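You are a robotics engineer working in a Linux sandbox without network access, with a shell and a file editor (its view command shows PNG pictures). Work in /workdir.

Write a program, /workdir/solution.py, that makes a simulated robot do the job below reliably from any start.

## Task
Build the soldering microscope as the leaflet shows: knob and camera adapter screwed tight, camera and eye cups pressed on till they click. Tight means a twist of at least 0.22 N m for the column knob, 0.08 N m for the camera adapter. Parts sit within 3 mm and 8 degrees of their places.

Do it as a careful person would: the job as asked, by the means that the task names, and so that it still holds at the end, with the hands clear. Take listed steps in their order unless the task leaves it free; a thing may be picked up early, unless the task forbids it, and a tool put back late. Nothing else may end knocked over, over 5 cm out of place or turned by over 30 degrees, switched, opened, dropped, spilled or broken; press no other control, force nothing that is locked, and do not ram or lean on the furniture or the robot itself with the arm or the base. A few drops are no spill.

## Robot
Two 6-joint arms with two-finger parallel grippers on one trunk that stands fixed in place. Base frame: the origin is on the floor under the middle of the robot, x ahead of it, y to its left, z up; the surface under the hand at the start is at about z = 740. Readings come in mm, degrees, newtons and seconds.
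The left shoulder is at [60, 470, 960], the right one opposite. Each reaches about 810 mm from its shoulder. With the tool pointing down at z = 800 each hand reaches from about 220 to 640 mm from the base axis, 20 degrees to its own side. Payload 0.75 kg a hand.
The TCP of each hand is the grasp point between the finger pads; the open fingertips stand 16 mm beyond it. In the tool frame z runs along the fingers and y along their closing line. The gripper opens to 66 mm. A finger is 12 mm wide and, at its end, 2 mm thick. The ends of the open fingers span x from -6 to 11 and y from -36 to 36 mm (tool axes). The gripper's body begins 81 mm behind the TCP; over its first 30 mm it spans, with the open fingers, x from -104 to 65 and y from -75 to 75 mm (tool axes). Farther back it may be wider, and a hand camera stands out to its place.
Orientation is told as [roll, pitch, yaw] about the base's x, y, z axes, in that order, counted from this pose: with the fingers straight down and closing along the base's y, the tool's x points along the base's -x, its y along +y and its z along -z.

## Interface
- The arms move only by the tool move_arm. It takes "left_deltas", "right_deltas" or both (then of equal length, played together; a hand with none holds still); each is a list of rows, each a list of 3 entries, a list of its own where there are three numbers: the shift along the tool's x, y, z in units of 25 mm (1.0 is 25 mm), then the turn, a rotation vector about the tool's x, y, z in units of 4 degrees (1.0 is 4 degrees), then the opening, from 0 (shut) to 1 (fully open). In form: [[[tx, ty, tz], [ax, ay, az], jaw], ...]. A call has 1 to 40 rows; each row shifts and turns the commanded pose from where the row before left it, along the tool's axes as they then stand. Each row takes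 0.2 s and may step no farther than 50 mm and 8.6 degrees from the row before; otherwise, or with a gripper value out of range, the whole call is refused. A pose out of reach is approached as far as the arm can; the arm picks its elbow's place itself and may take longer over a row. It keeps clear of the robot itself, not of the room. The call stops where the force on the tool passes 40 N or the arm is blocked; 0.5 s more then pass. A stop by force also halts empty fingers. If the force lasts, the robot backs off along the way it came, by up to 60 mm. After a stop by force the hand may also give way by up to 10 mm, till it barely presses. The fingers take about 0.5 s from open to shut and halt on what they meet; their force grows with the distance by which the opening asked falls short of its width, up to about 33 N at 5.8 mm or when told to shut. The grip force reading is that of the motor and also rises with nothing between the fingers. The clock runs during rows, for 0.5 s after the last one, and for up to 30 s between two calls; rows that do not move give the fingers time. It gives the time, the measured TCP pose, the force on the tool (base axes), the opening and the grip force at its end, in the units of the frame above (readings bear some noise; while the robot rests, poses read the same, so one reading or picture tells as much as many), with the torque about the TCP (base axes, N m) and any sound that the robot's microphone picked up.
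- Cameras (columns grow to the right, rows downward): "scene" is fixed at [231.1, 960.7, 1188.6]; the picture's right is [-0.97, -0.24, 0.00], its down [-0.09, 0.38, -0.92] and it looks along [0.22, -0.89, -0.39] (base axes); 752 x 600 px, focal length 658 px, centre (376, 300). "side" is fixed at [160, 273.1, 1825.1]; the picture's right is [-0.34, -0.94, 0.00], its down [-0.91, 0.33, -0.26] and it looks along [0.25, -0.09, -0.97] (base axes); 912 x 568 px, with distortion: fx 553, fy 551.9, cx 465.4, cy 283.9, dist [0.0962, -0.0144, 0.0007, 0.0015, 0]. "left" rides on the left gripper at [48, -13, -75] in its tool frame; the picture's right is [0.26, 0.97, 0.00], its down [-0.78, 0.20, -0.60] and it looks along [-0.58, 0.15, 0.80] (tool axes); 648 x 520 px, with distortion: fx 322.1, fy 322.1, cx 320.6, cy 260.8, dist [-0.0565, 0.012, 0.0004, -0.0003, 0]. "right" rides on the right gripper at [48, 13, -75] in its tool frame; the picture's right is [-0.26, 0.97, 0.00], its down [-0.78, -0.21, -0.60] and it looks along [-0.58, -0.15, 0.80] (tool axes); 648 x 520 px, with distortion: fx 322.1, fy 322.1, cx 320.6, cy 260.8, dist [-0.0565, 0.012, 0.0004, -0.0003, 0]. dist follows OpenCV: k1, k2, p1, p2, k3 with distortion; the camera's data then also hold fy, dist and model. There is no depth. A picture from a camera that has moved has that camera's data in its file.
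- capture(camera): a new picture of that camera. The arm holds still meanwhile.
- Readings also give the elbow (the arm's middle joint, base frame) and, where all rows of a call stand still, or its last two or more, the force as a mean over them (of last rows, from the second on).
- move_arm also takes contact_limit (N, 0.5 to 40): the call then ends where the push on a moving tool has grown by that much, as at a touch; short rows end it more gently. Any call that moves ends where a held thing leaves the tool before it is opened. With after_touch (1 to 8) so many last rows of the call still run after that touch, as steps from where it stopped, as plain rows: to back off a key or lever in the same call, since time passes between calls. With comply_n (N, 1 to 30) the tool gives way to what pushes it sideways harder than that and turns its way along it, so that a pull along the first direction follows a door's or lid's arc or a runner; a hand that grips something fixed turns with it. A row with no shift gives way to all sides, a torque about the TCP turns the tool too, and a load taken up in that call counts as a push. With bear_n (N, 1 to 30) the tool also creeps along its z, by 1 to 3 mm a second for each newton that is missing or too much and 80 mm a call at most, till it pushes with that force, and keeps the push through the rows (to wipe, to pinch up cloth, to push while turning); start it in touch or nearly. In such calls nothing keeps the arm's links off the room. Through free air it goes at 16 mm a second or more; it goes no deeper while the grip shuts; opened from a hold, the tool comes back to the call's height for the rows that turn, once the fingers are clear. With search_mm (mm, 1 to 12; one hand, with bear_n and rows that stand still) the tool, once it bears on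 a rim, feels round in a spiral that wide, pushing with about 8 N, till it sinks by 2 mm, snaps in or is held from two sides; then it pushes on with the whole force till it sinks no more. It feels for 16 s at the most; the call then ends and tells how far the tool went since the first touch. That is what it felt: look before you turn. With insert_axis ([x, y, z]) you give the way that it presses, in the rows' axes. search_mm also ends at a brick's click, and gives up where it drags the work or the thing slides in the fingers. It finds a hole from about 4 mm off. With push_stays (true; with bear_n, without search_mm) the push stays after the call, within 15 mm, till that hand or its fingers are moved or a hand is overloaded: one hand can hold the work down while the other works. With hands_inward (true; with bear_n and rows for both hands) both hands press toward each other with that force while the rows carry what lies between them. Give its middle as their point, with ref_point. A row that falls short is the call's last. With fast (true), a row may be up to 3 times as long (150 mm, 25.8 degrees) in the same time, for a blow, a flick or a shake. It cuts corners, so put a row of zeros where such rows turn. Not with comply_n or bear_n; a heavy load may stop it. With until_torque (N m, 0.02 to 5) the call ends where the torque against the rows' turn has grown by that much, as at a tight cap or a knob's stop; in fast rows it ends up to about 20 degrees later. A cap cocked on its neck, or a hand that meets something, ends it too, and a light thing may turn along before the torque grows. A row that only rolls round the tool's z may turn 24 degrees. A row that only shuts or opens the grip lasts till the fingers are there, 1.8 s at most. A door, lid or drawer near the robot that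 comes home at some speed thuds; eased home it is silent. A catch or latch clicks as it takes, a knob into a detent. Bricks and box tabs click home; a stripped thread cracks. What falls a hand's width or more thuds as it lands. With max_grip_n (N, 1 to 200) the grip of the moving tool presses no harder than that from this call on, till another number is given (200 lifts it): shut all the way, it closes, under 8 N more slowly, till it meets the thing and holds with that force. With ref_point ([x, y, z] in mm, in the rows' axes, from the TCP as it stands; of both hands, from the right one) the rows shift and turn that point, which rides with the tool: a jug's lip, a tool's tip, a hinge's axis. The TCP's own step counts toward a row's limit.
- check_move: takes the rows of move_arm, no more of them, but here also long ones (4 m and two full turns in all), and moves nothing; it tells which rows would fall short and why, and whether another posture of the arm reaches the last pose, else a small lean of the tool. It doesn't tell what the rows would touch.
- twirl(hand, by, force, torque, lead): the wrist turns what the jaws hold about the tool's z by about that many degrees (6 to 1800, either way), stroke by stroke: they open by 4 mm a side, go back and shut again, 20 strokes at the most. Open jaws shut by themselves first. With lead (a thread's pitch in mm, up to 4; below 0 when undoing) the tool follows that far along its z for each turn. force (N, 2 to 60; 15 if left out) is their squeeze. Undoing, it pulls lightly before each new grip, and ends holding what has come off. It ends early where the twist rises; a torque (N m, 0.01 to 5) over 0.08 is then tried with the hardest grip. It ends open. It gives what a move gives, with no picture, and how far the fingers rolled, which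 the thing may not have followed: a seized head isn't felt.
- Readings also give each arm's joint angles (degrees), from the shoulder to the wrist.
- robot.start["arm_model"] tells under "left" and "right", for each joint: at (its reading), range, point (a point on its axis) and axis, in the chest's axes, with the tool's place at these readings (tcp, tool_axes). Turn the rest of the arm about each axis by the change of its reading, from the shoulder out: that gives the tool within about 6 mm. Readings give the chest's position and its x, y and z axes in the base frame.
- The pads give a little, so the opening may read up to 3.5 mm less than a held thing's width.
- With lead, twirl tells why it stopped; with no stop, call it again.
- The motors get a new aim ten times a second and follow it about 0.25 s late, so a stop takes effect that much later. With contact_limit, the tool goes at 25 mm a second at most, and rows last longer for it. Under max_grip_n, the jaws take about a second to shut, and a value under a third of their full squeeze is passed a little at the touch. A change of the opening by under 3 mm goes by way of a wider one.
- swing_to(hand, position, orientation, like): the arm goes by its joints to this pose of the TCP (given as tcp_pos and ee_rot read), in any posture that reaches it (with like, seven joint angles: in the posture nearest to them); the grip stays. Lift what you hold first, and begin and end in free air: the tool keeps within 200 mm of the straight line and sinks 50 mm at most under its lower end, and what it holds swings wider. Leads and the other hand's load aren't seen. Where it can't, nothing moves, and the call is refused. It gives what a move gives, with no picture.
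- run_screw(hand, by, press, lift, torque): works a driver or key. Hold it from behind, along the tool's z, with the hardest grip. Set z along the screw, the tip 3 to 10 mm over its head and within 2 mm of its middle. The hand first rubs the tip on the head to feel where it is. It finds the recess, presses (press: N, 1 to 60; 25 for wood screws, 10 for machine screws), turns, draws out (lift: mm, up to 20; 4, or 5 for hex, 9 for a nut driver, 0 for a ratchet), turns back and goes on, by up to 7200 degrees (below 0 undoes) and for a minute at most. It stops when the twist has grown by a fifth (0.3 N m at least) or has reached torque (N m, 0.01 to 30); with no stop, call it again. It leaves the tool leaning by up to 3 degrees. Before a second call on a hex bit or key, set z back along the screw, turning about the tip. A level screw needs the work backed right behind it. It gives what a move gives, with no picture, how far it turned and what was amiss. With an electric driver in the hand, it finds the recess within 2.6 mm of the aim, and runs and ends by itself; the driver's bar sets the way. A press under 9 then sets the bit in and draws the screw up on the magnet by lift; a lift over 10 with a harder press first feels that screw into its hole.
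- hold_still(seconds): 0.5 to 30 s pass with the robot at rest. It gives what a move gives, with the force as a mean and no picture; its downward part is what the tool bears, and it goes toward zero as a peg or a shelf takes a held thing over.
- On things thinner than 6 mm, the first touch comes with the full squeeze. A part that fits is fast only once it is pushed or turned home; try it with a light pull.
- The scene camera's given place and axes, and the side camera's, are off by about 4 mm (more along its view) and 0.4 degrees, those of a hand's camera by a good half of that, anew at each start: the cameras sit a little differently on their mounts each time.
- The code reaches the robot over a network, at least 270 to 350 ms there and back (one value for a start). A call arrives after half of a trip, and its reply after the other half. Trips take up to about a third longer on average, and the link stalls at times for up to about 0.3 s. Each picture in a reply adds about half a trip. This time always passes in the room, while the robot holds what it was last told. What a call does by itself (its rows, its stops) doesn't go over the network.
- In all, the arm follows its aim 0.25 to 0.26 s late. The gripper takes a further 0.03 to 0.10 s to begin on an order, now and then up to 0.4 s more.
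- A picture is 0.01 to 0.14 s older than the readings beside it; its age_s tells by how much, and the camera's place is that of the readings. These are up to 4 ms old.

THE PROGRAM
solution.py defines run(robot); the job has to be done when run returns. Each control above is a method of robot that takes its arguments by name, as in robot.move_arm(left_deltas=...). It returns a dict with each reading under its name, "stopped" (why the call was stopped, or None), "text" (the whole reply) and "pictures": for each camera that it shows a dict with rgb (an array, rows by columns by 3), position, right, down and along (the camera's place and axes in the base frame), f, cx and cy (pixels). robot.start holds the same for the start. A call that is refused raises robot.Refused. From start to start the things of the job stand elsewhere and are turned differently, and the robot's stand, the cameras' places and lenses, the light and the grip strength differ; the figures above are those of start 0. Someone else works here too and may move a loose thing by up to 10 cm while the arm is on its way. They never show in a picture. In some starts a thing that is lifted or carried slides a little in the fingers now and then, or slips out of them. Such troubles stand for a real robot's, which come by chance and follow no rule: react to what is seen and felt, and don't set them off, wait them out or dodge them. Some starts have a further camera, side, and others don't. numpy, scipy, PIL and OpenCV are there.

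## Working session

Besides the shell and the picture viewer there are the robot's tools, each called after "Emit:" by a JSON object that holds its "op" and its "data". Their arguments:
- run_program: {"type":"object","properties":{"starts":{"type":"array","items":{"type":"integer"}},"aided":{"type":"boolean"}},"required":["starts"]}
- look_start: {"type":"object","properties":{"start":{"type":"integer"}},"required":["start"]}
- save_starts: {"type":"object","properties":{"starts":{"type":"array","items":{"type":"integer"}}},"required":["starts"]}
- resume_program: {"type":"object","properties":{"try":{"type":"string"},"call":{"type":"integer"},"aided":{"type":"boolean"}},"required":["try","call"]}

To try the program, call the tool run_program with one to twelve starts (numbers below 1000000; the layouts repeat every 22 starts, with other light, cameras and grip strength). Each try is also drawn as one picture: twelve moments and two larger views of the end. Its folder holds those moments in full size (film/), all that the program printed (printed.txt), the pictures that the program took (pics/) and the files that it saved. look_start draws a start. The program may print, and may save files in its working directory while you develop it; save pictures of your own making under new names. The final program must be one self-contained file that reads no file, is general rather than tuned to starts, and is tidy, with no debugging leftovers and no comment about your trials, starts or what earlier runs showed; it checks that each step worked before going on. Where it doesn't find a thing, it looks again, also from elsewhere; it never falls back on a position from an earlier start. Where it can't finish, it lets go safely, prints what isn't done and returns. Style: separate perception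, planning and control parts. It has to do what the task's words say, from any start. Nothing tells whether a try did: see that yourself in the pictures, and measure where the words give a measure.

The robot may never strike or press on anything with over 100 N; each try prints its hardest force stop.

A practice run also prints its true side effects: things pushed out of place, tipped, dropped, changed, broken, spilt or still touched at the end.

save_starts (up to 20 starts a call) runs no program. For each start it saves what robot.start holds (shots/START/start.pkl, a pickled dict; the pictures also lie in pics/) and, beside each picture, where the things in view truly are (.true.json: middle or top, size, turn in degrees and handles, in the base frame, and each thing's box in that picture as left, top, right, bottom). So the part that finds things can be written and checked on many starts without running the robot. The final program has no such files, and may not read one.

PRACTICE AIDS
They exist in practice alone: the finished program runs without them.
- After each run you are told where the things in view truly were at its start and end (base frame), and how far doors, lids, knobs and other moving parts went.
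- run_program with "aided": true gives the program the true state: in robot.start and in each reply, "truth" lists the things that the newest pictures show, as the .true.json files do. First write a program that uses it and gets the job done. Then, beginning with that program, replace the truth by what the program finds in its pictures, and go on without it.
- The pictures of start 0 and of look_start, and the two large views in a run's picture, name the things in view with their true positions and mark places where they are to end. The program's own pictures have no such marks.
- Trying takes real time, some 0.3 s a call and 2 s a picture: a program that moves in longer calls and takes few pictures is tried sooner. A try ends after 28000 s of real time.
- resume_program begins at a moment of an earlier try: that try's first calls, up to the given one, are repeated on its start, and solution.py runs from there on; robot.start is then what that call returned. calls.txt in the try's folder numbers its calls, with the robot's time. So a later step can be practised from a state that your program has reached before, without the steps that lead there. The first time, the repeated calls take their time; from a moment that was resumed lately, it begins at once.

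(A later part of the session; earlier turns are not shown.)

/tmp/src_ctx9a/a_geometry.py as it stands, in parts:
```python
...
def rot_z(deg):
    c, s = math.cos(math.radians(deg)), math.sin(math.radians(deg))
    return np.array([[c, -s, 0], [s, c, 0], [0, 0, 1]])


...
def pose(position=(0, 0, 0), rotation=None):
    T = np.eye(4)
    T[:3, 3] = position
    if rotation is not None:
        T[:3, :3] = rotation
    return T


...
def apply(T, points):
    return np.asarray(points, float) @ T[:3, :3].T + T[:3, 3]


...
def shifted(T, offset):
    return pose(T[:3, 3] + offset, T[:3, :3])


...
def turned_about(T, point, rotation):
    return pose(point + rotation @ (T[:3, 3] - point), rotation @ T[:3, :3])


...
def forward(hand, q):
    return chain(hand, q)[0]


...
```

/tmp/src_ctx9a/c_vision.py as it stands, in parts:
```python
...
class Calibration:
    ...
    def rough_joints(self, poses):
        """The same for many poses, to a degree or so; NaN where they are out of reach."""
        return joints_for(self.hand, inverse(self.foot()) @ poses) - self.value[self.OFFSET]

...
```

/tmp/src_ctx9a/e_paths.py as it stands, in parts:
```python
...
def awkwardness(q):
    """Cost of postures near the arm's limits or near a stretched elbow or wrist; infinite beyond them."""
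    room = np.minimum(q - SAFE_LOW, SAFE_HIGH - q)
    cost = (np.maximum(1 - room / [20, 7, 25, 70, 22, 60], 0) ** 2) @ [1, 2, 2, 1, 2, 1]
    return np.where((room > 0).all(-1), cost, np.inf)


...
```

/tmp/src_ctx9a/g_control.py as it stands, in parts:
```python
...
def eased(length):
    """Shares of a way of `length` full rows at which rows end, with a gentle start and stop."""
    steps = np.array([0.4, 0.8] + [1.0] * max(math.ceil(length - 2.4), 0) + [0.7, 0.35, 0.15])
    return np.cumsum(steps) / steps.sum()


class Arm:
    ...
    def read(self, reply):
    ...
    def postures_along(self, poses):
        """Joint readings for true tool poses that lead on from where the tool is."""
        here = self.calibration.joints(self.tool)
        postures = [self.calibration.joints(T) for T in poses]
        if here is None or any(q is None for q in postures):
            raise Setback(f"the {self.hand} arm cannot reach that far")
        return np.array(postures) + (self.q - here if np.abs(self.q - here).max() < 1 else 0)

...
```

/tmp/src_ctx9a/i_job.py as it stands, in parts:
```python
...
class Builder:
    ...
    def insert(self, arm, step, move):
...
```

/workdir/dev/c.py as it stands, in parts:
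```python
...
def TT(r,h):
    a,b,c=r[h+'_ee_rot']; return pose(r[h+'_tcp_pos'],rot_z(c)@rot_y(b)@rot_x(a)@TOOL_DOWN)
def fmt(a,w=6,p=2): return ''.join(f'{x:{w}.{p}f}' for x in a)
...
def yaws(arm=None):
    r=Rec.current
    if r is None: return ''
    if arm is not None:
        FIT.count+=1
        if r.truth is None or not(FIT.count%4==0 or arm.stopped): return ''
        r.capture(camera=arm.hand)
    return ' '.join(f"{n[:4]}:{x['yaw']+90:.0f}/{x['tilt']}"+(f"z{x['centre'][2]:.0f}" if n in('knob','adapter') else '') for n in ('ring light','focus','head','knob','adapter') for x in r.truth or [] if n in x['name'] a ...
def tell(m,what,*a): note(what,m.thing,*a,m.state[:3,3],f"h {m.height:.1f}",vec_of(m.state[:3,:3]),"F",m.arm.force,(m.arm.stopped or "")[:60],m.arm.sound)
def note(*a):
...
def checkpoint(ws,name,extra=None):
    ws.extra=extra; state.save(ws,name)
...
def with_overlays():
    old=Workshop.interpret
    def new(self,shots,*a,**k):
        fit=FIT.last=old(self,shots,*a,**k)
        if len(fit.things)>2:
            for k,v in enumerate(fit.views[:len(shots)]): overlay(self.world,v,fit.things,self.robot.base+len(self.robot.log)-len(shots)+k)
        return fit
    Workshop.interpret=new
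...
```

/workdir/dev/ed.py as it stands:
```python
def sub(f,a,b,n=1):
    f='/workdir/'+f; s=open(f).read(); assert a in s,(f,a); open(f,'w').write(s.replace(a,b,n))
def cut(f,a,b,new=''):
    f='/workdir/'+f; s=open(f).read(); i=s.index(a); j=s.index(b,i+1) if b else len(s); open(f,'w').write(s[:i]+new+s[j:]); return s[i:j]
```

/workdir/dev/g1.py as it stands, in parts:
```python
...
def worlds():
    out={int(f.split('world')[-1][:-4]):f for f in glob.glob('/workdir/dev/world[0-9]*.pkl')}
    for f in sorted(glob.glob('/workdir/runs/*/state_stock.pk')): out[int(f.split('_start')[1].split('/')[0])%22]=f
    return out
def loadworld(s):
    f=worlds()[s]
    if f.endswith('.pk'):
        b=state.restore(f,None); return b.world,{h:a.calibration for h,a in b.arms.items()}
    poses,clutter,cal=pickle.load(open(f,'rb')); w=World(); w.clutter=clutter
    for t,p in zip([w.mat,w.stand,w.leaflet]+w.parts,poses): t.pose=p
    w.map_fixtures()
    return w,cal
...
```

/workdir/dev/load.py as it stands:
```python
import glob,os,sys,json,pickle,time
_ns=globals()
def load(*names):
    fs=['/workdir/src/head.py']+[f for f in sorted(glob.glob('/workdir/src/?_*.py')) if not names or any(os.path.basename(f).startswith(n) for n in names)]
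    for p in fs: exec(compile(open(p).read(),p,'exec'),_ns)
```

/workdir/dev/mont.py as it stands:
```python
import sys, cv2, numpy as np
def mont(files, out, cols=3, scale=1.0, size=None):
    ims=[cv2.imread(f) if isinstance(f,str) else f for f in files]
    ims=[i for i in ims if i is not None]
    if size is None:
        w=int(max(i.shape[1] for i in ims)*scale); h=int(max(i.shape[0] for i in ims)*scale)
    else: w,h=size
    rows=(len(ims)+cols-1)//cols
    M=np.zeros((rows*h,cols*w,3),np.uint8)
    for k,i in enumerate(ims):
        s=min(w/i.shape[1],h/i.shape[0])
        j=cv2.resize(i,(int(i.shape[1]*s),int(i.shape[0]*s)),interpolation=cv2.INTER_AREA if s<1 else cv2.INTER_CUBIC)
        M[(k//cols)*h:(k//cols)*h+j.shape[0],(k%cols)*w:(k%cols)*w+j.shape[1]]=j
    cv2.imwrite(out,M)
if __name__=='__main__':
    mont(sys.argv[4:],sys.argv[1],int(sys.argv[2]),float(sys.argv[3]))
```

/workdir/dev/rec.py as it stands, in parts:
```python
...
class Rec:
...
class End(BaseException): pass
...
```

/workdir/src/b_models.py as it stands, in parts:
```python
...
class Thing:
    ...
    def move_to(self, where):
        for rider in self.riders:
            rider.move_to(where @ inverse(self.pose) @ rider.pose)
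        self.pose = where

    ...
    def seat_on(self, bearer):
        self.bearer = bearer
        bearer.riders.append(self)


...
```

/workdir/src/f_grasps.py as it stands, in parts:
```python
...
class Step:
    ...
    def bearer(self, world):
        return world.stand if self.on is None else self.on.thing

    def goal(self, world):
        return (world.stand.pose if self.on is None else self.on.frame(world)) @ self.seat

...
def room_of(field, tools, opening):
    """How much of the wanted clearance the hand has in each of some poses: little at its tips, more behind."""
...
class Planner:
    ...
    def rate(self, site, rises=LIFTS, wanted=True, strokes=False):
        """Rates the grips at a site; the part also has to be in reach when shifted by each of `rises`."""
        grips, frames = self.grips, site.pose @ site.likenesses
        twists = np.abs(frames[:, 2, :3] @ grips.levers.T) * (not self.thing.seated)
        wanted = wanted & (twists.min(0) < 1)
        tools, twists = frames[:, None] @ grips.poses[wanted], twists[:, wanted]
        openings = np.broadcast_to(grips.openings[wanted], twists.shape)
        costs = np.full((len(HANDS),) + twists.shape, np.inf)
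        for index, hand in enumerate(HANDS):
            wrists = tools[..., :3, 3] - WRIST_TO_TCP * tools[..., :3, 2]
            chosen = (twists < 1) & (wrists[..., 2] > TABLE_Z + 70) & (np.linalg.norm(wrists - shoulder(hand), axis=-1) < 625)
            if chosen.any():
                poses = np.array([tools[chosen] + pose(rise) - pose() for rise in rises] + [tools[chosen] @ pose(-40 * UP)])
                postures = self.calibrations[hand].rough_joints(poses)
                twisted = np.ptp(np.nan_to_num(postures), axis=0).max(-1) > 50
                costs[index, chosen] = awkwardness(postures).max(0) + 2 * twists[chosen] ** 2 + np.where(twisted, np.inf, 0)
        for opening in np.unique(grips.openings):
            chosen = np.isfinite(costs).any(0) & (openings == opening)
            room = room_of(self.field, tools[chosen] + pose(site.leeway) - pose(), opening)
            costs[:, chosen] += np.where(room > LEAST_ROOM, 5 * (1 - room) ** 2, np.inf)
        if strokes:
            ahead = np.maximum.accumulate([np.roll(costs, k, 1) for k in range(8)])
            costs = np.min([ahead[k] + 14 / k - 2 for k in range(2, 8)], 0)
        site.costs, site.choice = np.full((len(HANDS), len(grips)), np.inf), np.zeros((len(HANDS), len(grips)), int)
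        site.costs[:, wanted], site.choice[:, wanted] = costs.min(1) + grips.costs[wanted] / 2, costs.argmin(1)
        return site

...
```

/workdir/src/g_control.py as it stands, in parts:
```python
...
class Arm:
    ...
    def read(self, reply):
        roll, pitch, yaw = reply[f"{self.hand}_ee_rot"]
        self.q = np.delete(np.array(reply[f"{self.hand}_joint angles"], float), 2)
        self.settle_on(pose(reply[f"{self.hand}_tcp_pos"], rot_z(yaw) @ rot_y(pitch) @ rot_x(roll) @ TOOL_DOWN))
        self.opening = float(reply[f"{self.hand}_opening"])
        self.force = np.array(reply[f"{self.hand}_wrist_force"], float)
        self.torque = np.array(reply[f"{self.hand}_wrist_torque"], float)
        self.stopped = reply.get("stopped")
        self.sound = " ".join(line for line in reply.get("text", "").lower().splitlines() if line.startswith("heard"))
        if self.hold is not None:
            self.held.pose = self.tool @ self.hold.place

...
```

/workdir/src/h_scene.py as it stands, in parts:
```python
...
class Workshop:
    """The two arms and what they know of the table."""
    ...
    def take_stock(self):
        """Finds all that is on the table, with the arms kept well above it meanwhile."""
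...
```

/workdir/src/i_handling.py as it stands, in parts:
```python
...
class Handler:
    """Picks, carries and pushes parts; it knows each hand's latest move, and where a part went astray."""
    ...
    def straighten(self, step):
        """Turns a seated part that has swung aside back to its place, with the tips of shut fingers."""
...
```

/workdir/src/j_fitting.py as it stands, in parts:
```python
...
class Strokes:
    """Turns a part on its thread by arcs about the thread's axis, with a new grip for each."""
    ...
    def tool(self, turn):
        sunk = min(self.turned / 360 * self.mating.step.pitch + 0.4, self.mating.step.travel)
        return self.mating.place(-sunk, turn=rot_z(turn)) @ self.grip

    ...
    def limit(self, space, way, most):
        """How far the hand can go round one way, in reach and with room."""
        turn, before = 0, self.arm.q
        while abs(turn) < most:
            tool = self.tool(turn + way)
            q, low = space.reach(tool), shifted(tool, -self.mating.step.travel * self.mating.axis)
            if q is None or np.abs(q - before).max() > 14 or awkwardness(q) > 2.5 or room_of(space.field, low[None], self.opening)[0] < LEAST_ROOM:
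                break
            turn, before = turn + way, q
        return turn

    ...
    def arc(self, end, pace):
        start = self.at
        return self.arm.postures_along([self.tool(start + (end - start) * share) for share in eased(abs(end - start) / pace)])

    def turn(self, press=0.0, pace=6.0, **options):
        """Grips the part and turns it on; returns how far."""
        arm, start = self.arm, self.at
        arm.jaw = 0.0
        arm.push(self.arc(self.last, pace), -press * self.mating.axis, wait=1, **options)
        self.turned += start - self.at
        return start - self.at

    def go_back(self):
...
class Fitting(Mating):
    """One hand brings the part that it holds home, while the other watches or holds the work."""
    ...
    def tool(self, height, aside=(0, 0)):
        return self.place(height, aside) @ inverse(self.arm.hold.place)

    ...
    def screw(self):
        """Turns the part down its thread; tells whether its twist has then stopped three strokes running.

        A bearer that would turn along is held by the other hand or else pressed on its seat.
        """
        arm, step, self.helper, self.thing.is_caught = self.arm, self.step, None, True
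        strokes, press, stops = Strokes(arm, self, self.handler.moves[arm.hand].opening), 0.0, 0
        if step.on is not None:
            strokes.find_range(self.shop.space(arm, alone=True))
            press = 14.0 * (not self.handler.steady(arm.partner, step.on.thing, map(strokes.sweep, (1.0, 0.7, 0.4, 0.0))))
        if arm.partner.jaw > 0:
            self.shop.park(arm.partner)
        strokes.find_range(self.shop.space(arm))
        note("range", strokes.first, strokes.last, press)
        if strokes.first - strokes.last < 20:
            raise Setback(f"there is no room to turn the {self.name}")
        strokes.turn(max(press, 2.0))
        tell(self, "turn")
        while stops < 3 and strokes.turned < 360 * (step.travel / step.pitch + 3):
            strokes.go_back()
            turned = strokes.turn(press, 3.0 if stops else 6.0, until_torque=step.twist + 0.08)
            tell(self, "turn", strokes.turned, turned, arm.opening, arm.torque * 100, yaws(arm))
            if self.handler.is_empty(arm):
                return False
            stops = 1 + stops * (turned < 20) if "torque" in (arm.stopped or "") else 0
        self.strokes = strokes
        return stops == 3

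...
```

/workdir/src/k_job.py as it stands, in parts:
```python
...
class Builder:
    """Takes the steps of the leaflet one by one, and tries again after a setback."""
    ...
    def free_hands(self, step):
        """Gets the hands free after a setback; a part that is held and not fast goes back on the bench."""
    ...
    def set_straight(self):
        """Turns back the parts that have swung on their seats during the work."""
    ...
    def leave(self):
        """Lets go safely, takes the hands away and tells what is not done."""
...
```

```bash
cd /workdir && cat > /tmp/e3.py <<'E'
import sys; sys.path.insert(0,'/workdir/dev')
from ed import *
f='src/j_fitting.py'
sub(f,'max() > 14 or awkwardness(q) > 2.5','max() > 26 or awkwardness(q) > 2.8')
sub(f,'''        start = self.at
        return self.arm.postures_along([self.tool(start + (end - start) * share) for share in eased(abs(end - start) / pace)])
''','''        """Postures on the way to a turn, at most `pace` degrees apart, and closer where the wrist swings fast."""
        turns = np.linspace(self.at, end, 25)
        postures = self.arm.calibration.rough_joints(np.array([self.tool(turn) for turn in turns]))
        length = np.r_[0, np.cumsum(np.fmax(np.abs(np.diff(turns)) / pace, np.abs(np.diff(postures, axis=0)).max(1) / 13) + 1e-9)]
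        return self.arm.postures_along([self.tool(turn) for turn in np.interp(eased(length[-1]) * length[-1], length, turns)])
''')
sub(f,'stops * (turned < 20)','stops * (turned < 10)')
E
python /tmp/e3.py; python dev/g5.py | grep -v ring+; (python dev/g1.py -even > /tmp/even.txt 2>&1 &  python dev/g1.py -odd > /tmp/odd.txt 2>&1; wait; cat /tmp/even.txt /tmp/odd.txt | cut -c1-220)
```

```text
(503,40) knob l 60 [5,-80] knob r 60 [5,-35] pter l 40 [5,-90] hold1 w58 70 [5,-90] pter r 50 [5,-45] hold1 w58 70 [5,-45]
(552,40) knob l 60 [5,-45] r:- pter l 50 [0,-10] hold1 w58 90 [0,-10] pter r 60 [0,-40] hold1 w58 70 [0,-40]
(502,-60) knob l 60 [0,-25] knob r 50 [5,-80] pter l 50 [5,-45] hold1 w58 70 [5,-45] pter r 40 [5,-90] hold1 w58 70 [5,-90]
(551,-112) l:- knob r 50 [10,-65] l:- pter r 40 [15,-90] hold1 w30 87 [15,-30]
(502,-110) l:- knob r 50 [15,-90] l:- pter r 40 [20,-90] hold1 w58 80 [20,-90]
(451,40) knob l 50 [10,-90] knob r 60 [10,-65] pter l 40 [15,-90] hold1 w58 70 [15,-90] pter r 50 [0,-60] hold1 w58 70 [0,-60]
(452,-210) l:- knob r 30 [25,-90] l:- pter r 10 [25,-90] hold1 w58 90 [25,-90]
(453,-10) knob l 50 [10,-65] knob r 50 [10,-75] pter l 50 [5,-10] hold1 w58 70 [5,-10] pter r 40 [15,-90] hold1 w58 70 [15,-90]
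(452,-110) knob l 80 [0,-15] knob r 40 [10,-90] pter l 60 [5,-25] hold1 w58 70 [5,-25] pter r 30 [25,-90] hold1 w58 70 [25,-90]
(403,-10) knob l 50 [5,-90] knob r 50 [15,-90] pter l 40 [5,-90] hold1 w58 70 [5,-90] pter r 40 [15,-90] hold1 w58 70 [15,-90]
== 0 [504.  40. 740.] 
  stage clip     62.9s  NONE [(array([328., 296., 755.]), np.float64(-1.0))]
  column knob     2.9s  [5.1 l 50>50 w40]
  prism head      7.3s  [6.4 r 58>58 w30]
  camera adapter  2.0s  [5.3 r 50>50 w31]
  carries 18 time 103 MB 222
== 2 [504. -58. 740.] 
  spot lamp       6.1s  CLEAR ring light l @389,186 [6.5 l 41>40 w26 @361,-42 z1.0] [0.5 l 40>40 w26]
  carries 23 time 20 MB 224
== 7 [450.  41. 740.] 
  column knob     2.1s  [4.8 r 60>60 w40]
  prism head      2.6s  [5.1 r 42>42 w30]
  carries 20 time 22 MB 224
== 9 [454. -11. 740.] 
  carries 19 time 15 MB 224
== 12 [400. -11. 740.] 
  ring light      2.0s  [4.8 l 40>40 w27]
  carries 19 time 11 MB 224
== 16 [551.  39. 740.] 
  spot lamp       9.7s  [14.4 l 34>36 w26 @454,192 z-0.1] [4.7 l 45>50 w26 @410,-0 z1.0] [0.4 l 40>40 w26]
  ring light      1.4s  [6.7 l 60>60 w40]
  column washer   1.4s  [10.9 r 0>0 w37 @415,-86 z1.0] [5.1 l 50>50 w37]
  column knob     4.4s  [8.3 r 30>30 w40 @408,-3 z1.0] [4.9 l 60>60 w40]
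  carries 28 time 53 MB 224
== 21 [ 551. -114.  740.] 
  stage plate     5.2s  CLEAR stage clip r @525,-385 [6.4 l 40>40 w56 @476,37 z1.0] [1.8 r 40>40 w56]
  ring light      5.0s  [13.0 l 30>30 w18 @439,50 z1.0] [5.3 r 40>40 w27]
  camera adapter  0.9s  [7.3 r 50>50 w31]
  carries 26 time 32 MB 233
== 1 [503.  40. 740.] 
  prism head      7.7s  [6.4 r 42>42 w30]
  camera adapter  2.6s  [5.8 r 60>60 w31]
  carries 23 time 48 MB 189
== 3 [ 551. -115.  740.] 
  stage clip      7.7s  [16.4 l 7>6 w16 @401,84 z0.1] [9.0 l 45>40 w16 @350,-17 z1.0] [0.9 r 40>40 w16]
  carries 24 time 30 MB 215
== 8 [ 452. -211.  740.] 
  carries 22 time 16 MB 221
== 11 [ 452. -109.  740.] 
  spot lamp       2.3s  NONE [(array([ 657., -110.,  751.]), np.float64(-0.1))]
  zoom body       2.7s  [5.2 r 41>120 w58]
  carries 23 time 25 MB 221
== 13 [ 454. -109.  740.] 
  carries 22 time 15 MB 221
== 20 [506.  37. 740.] 
  stage clip      2.6s  NONE [(array([686., 316., 746.]), np.float64(0.2))]
  column knob     2.1s  [6.0 r 44>60 w40]
  camera adapter  0.9s  [7.7 r 50>50 w31]
  carries 19 time 16 MB 221
```

```bash
cd /workdir && cat > dev/drv.py <<'E'
from c import *
import traceback
with_overlays()
START=int(os.getcwd().split('_start')[1]) if '_start' in os.getcwd() else -1
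def limit(minutes):
    old=Rec.__getattr__
    def ga(s,n):
        if time.time()-s.t0>60*minutes: raise End()
        return old(s,n)
    Rec.__getattr__=ga
def chain_(robot,which=None,attempts=4,prepare=None):
    b=Builder(Rec(robot)); b.ATTEMPTS=attempts
    try:
        b.shop.take_stock(); checkpoint(b,'stock'); note('missing',[t.kind.name for t in b.world.parts if t.pose is None])
        if prepare: prepare(b)
        for i,step in enumerate(b.steps):
            if which is not None and i not in which: continue
            if step.on is not None and not(step.on.thing and step.on.thing.seated): continue
            try: b.do(step); checkpoint(b,f'{i}done'); note('DONE',i,step.kind.name)
            except Setback as e:
                note('GAVE UP',e)
                if i in(5,7,8): return
                b.free_hands(step)
        b.STRAIGHT={s.kind:b.STRAIGHT[s.kind] for s in [b.steps[k] for k in(8,12,5)] if s.thing and s.thing.seated}
        b.set_straight(); checkpoint(b,'alldone'); note('FINISHED'); b.leave()
    except End: note('TIME UP')
    except Exception: note('CRASH',traceback.format_exc())
E
cat > solution.py <<'E'
import sys; sys.path.insert(0,'/workdir/dev')
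from drv import *
limit(75)
def quick(b):
    b.steps[8].seat=pose((0,0,119.4)); b.steps[8].travel=92.8
    if START==7: Handler.steady=lambda *a: False
    old=Fitting.screw
    def screw(s):
        r=old(s)
        if r:
            k=s.strokes; k.last=max(k.last,k.first-30); k.go_back(); t=k.turn(14.*(START==7),3.); s.arm.stopped='test'; tell(s,'SLIPTEST',t,s.arm.torque*100,yaws(s.arm))
        return r
    Fitting.screw=screw
def run(robot):
    if START in(7,8,9): chain_(robot,[8,11,12,13,14,15,16,17,18],3,quick)
    else: chain_(robot)
E
cat > dev/sim.py <<'E'
# offline smoke test: a kinematic fake robot with a known world and no pictures
from c import *
import g1,traceback
class FakeRobot:
    class Refused(Exception): pass
    def __init__(s):
        s.q={h:PARKED.copy() for h in HANDS}; s.open={h:66. for h in HANDS}; s.start=s.reply(); s.log=[]; s.rows=0; s.calls=0
    def reply(s,**k):
        r=dict(text='',stopped=None,pictures={})
        for h in HANDS:
            T=forward(h,s.q[h]); R=T[:3,:3]@TOOL_DOWN.T
            r.update({h+'_tcp_pos':T[:3,3],h+'_ee_rot':np.degrees([math.atan2(R[2,1],R[2,2]),-math.asin(R[2,0]),math.atan2(R[1,0],R[0,0])]),h+'_joint angles':np.insert(s.q[h],2,0),h+'_opening':s.open[h],h+'_wrist_force':np.zeros(3),h+'_wrist_torque':np.zeros(3)})
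        return {**r,**k}
def install(b):
    r=b.shop.robot
    def send(a,commands,rest=2,wait=0,**o):
        r.calls+=1; r.rows+=len(commands)+rest+wait; stop=None; q=a.q
        if 'until_torque' in o:
            r.n=getattr(r,'n',0)+1
            if r.n%19>=16: stop='the torque grew'; commands=commands[:1]
        for c in commands:
            assert np.isfinite(c).all(); q=np.clip(q,c-PLAY,c+PLAY)
        r.q[a.hand]=q; m=b.handler.moves.get(a.hand); r.open[a.hand]=a.jaw*66 if a.jaw else m.width
        a.read(r.reply(stopped=stop,text='heard: click')); a.slack=(commands[-1]-q) if len(commands) else a.slack
    Arm.send=send
    class F:
        views=[None]; things=[]
        def misses(s,*a): return False
        def support(s,*a): return 1.
        def tally(s,*a): return np.array([1,1])
    Workshop.look=lambda s,*a,**k:F(); Workshop.interpret=Workshop.look; Workshop.shot=lambda *a:None
    L._ns.update(note=lambda *a:print('  ',*[x for x in a if isinstance(x,(str,int,float,Exception))]) if '-v' in sys.argv and a[0] in('==','range','steady','SETBACK') or a[0]=='SETBACK' else None,tell=lambda *a:None)
for s in [int(a) for a in sys.argv[1:] if a.isdigit()]:
    r=FakeRobot(); b=Builder(r); w,cal=g1.loadworld(s); b.world=b.shop.world=b.handler.world=w; b.ATTEMPTS=2; t0=time.time()
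    for h in HANDS: b.arms[h].calibration=cal[h]
    install(b); print('==',s)
    for st in b.steps:
        try: b.do(st)
        except Setback as e:
            print('FAILED',e); b.free_hands(st); t=st.thing=next(t for t in w.parts if t.kind is st.kind and not t.seated); t.pose=st.goal(w); t.seat_on(st.bearer(w))
    for k,a in((8,3),(12,-3),(5,-3)):
        t=b.steps[k].thing; t.move_to(turned_about(t.pose,apply(t.pose,t.kind.mouth),rot_z(a))); b.handler.straighten(b.steps[k]); t.move_to(b.steps[k].goal(w))
    b.set_straight(); b.leave(); print('moves',r.calls,'rows',r.rows,'cpu',round(time.time()-t0))
E
python dev/sim.py 9 -v 2>&1 | tail -60
```

```text
== 9
   == stage plate left True 29.99999997444431
   == stage clip left True 15.8 39.99999999720795
   == stage clip left True 15.8 20.000000017751987
   == spot lamp left True 25.6 39.999999978299435
   == spot lamp left True 25.6 9.999999983633419
   == ring light left True 39.6 49.99999998363342
   == guard lens right True 55.6 40.000000024280354
   == spacer sleeve right True 35.6 50.00000002803654
   == focus arm left True 37.4 57.000000011530595
   == column washer right True 37.4 40.00000002803653
   == column knob right True 39.6 50.000000027081214
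   range 10 -30 0.0
   == zoom body right True 57.8 50.00000001401826
   == prism head right True 29.6 46.141853052781215
   == camera adapter right True 31.3 40.000000027081214
   steady 58.0
   range 20 -85 0.0
   == camera right True 40.000000027081214
   == eyepiece right True 29.7 49.01937013622009
   == eyepiece left True 29.7 31.474948900059722
   == eye cup right True 41.70356532365755
   == eye cup right True 69.33083445479843
The microscope is built.
moves 434 rows 6266 cpu 112
```

```bash
cd /workdir && cat > /tmp/t.py <<'E'
import sys; sys.path.insert(0,'/workdir/dev'); sys.argv=['x','9']
from c import *
old=Strokes.find_range
def fr(s,sp):
    old(s,sp)
    for t in range(20,-100,-10):
        q=s.arm.calibration.rough_joints(s.tool(t)); print(t,q.round(),awkwardness(q).round(1),room_of(sp.field,shifted(s.tool(t),-5.3*UP)[None],s.opening))
    raise SystemExit
Strokes.find_range=fr
exec(open('/workdir/dev/sim.py').read())
E
python /tmp/t.py
```

```text
== 9
20 [32. nan nan nan nan nan] inf [1.]
10 [ 33.  54.  32.  40.  69. 112.] 2.0 [1.]
0 [ 35.  46.  48.  39.  55. 116.] 0.3 [1.]
-10 [ 37.  40.  58.  34.  44. 125.] 0.1 [1.]
-20 [ 40.  37.  63.  26.  35. 138.] 0.3 [1.]
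-30 [ 43.  35.  67.  10.  29. 159.] 0.9 [1.]
-40 [  46.   35.   67.  -10.   28. -174.] inf [1.]
-50 [  49.   36.   65.  -29.   32. -150.] 0.6 [1.]
-60 [  52.   39.   61.  -40.   40. -133.] 0.2 [1.]
-70 [  54.   43.   53.  -46.   50. -123.] 0.1 [1.]
-80 [  56.   50.   41.  -48.   62. -117.] 0.9 [1.]
-90 [57. nan nan nan nan nan] inf [1.]
```

```bash
cd /workdir && python - <<'E'
import sys; sys.path.insert(0,'/workdir/dev')
from ed import *
sub('src/f_grasps.py','''                twisted = np.ptp(np.nan_to_num(postures), axis=0).max(-1) > 50
''','''                twisted = (np.ptp(np.nan_to_num(postures), axis=0).max(-1) > 50) | (strokes & (np.abs(postures[0, :, 5]) > 140))
''')
E
(python dev/sim.py 9 16 -v > /tmp/a.txt 2>&1 & python dev/sim.py 8 21 -v > /tmp/b.txt 2>&1; wait); grep -h -v "   ==" /tmp/a.txt /tmp/b.txt
```

```text
== 9
   range 5 -80 0.0
   steady 58.0
   range 20 -85 0.0
The microscope is built.
moves 434 rows 6537 cpu 125
== 16
   SETBACK the column washer seems to lie where no hand can take it
Trying again: the column washer seems to lie where no hand can take it.
Traceback (most recent call last):
  File "/workdir/dev/sim.py", line 38, in <module>
    try: b.do(st)
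         ~~~~^^^^
  File "/workdir/src/k_job.py", line 84, in do
    self.find_strays(step, attempt)
    ~~~~~~~~~~~~~~~~^^^^^^^^^^^^^^^
  File "/workdir/src/k_job.py", line 72, in find_strays
    self.shop.search(point, 45 * attempt)
    ~~~~~~~~~~~~~~~~^^^^^^^^^^^^^^^^^^^^^
  File "/workdir/src/h_scene.py", line 199, in search
    nearest = sorted(views, key=lambda view: norm(view.eye - thing.middle))[:4]
              ~~~~~~^^^^^^^^^^^^^^^^^^^^^^^^^^^^^^^^^^^^^^^^^^^^^^^^^^^^^^^
  File "/workdir/src/h_scene.py", line 199, in <lambda>
    nearest = sorted(views, key=lambda view: norm(view.eye - thing.middle))[:4]
                                                  ^^^^^^^^
AttributeError: 'NoneType' object has no attribute 'eye'
== 8
   range 25 -90 0.0
   steady 58.0
   range 25 -90 0.0
   SETBACK the right arm finds no free way
Trying again: the right arm finds no free way.
   SETBACK the right arm finds no free way
Trying again: the right arm finds no free way.
FAILED the eyepiece could not be fitted
The microscope is built.
moves 455 rows 7304 cpu 218
== 21
   SETBACK the right arm finds no free way
Trying again: the right arm finds no free way.
   range 5 -80 0.0
   steady 29.6
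   range 20 -25 0.0
The microscope is built.
moves 519 rows 7416 cpu 140
```

```bash
cd /workdir && cat solution.py && cat dev/drv.py && wc -l src/*.py && ls runs | tail -5
```

```text
import sys; sys.path.insert(0,'/workdir/dev')
from drv import *
limit(75)
def quick(b):
    b.steps[8].seat=pose((0,0,119.4)); b.steps[8].travel=92.8
    if START==7: Handler.steady=lambda *a: False
    old=Fitting.screw
    def screw(s):
        r=old(s)
        if r:
            k=s.strokes; k.last=max(k.last,k.first-30); k.go_back(); t=k.turn(14.*(START==7),3.); s.arm.stopped='test'; tell(s,'SLIPTEST',t,s.arm.torque*100,yaws(s.arm))
        return r
    Fitting.screw=screw
def run(robot):
    if START in(7,8,9): chain_(robot,[8,11,12,13,14,15,16,17,18],3,quick)
    else: chain_(robot)
from c import *
import traceback
with_overlays()
START=int(os.getcwd().split('_start')[1]) if '_start' in os.getcwd() else -1
def limit(minutes):
    old=Rec.__getattr__
    def ga(s,n):
        if time.time()-s.t0>60*minutes: raise End()
        return old(s,n)
    Rec.__getattr__=ga
def chain_(robot,which=None,attempts=4,prepare=None):
    b=Builder(Rec(robot)); b.ATTEMPTS=attempts
    try:
        b.shop.take_stock(); checkpoint(b,'stock'); note('missing',[t.kind.name for t in b.world.parts if t.pose is None])
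        if prepare: prepare(b)
        for i,step in enumerate(b.steps):
            if which is not None and i not in which: continue
            if step.on is not None and not(step.on.thing and step.on.thing.seated): continue
            try: b.do(step); checkpoint(b,f'{i}done'); note('DONE',i,step.kind.name)
            except Setback as e:
                note('GAVE UP',e)
                if i in(5,7,8): return
                b.free_hands(step)
        b.STRAIGHT={s.kind:b.STRAIGHT[s.kind] for s in [b.steps[k] for k in(8,12,5)] if s.thing and s.thing.seated}
        b.set_straight(); checkpoint(b,'alldone'); note('FINISHED'); b.leave()
    except End: note('TIME UP')
    except Exception: note('CRASH',traceback.format_exc())
   365 src/a_geometry.py
   306 src/b_models.py
   506 src/c_vision.py
   363 src/d_detect.py
   126 src/e_paths.py
   381 src/f_grasps.py
   200 src/g_control.py
   203 src/h_scene.py
    12 src/head.py
   143 src/i_handling.py
   270 src/j_fitting.py
   135 src/k_job.py
  3010 total
026_start0
027_start0
027_start2
027_start7
027_start9
```

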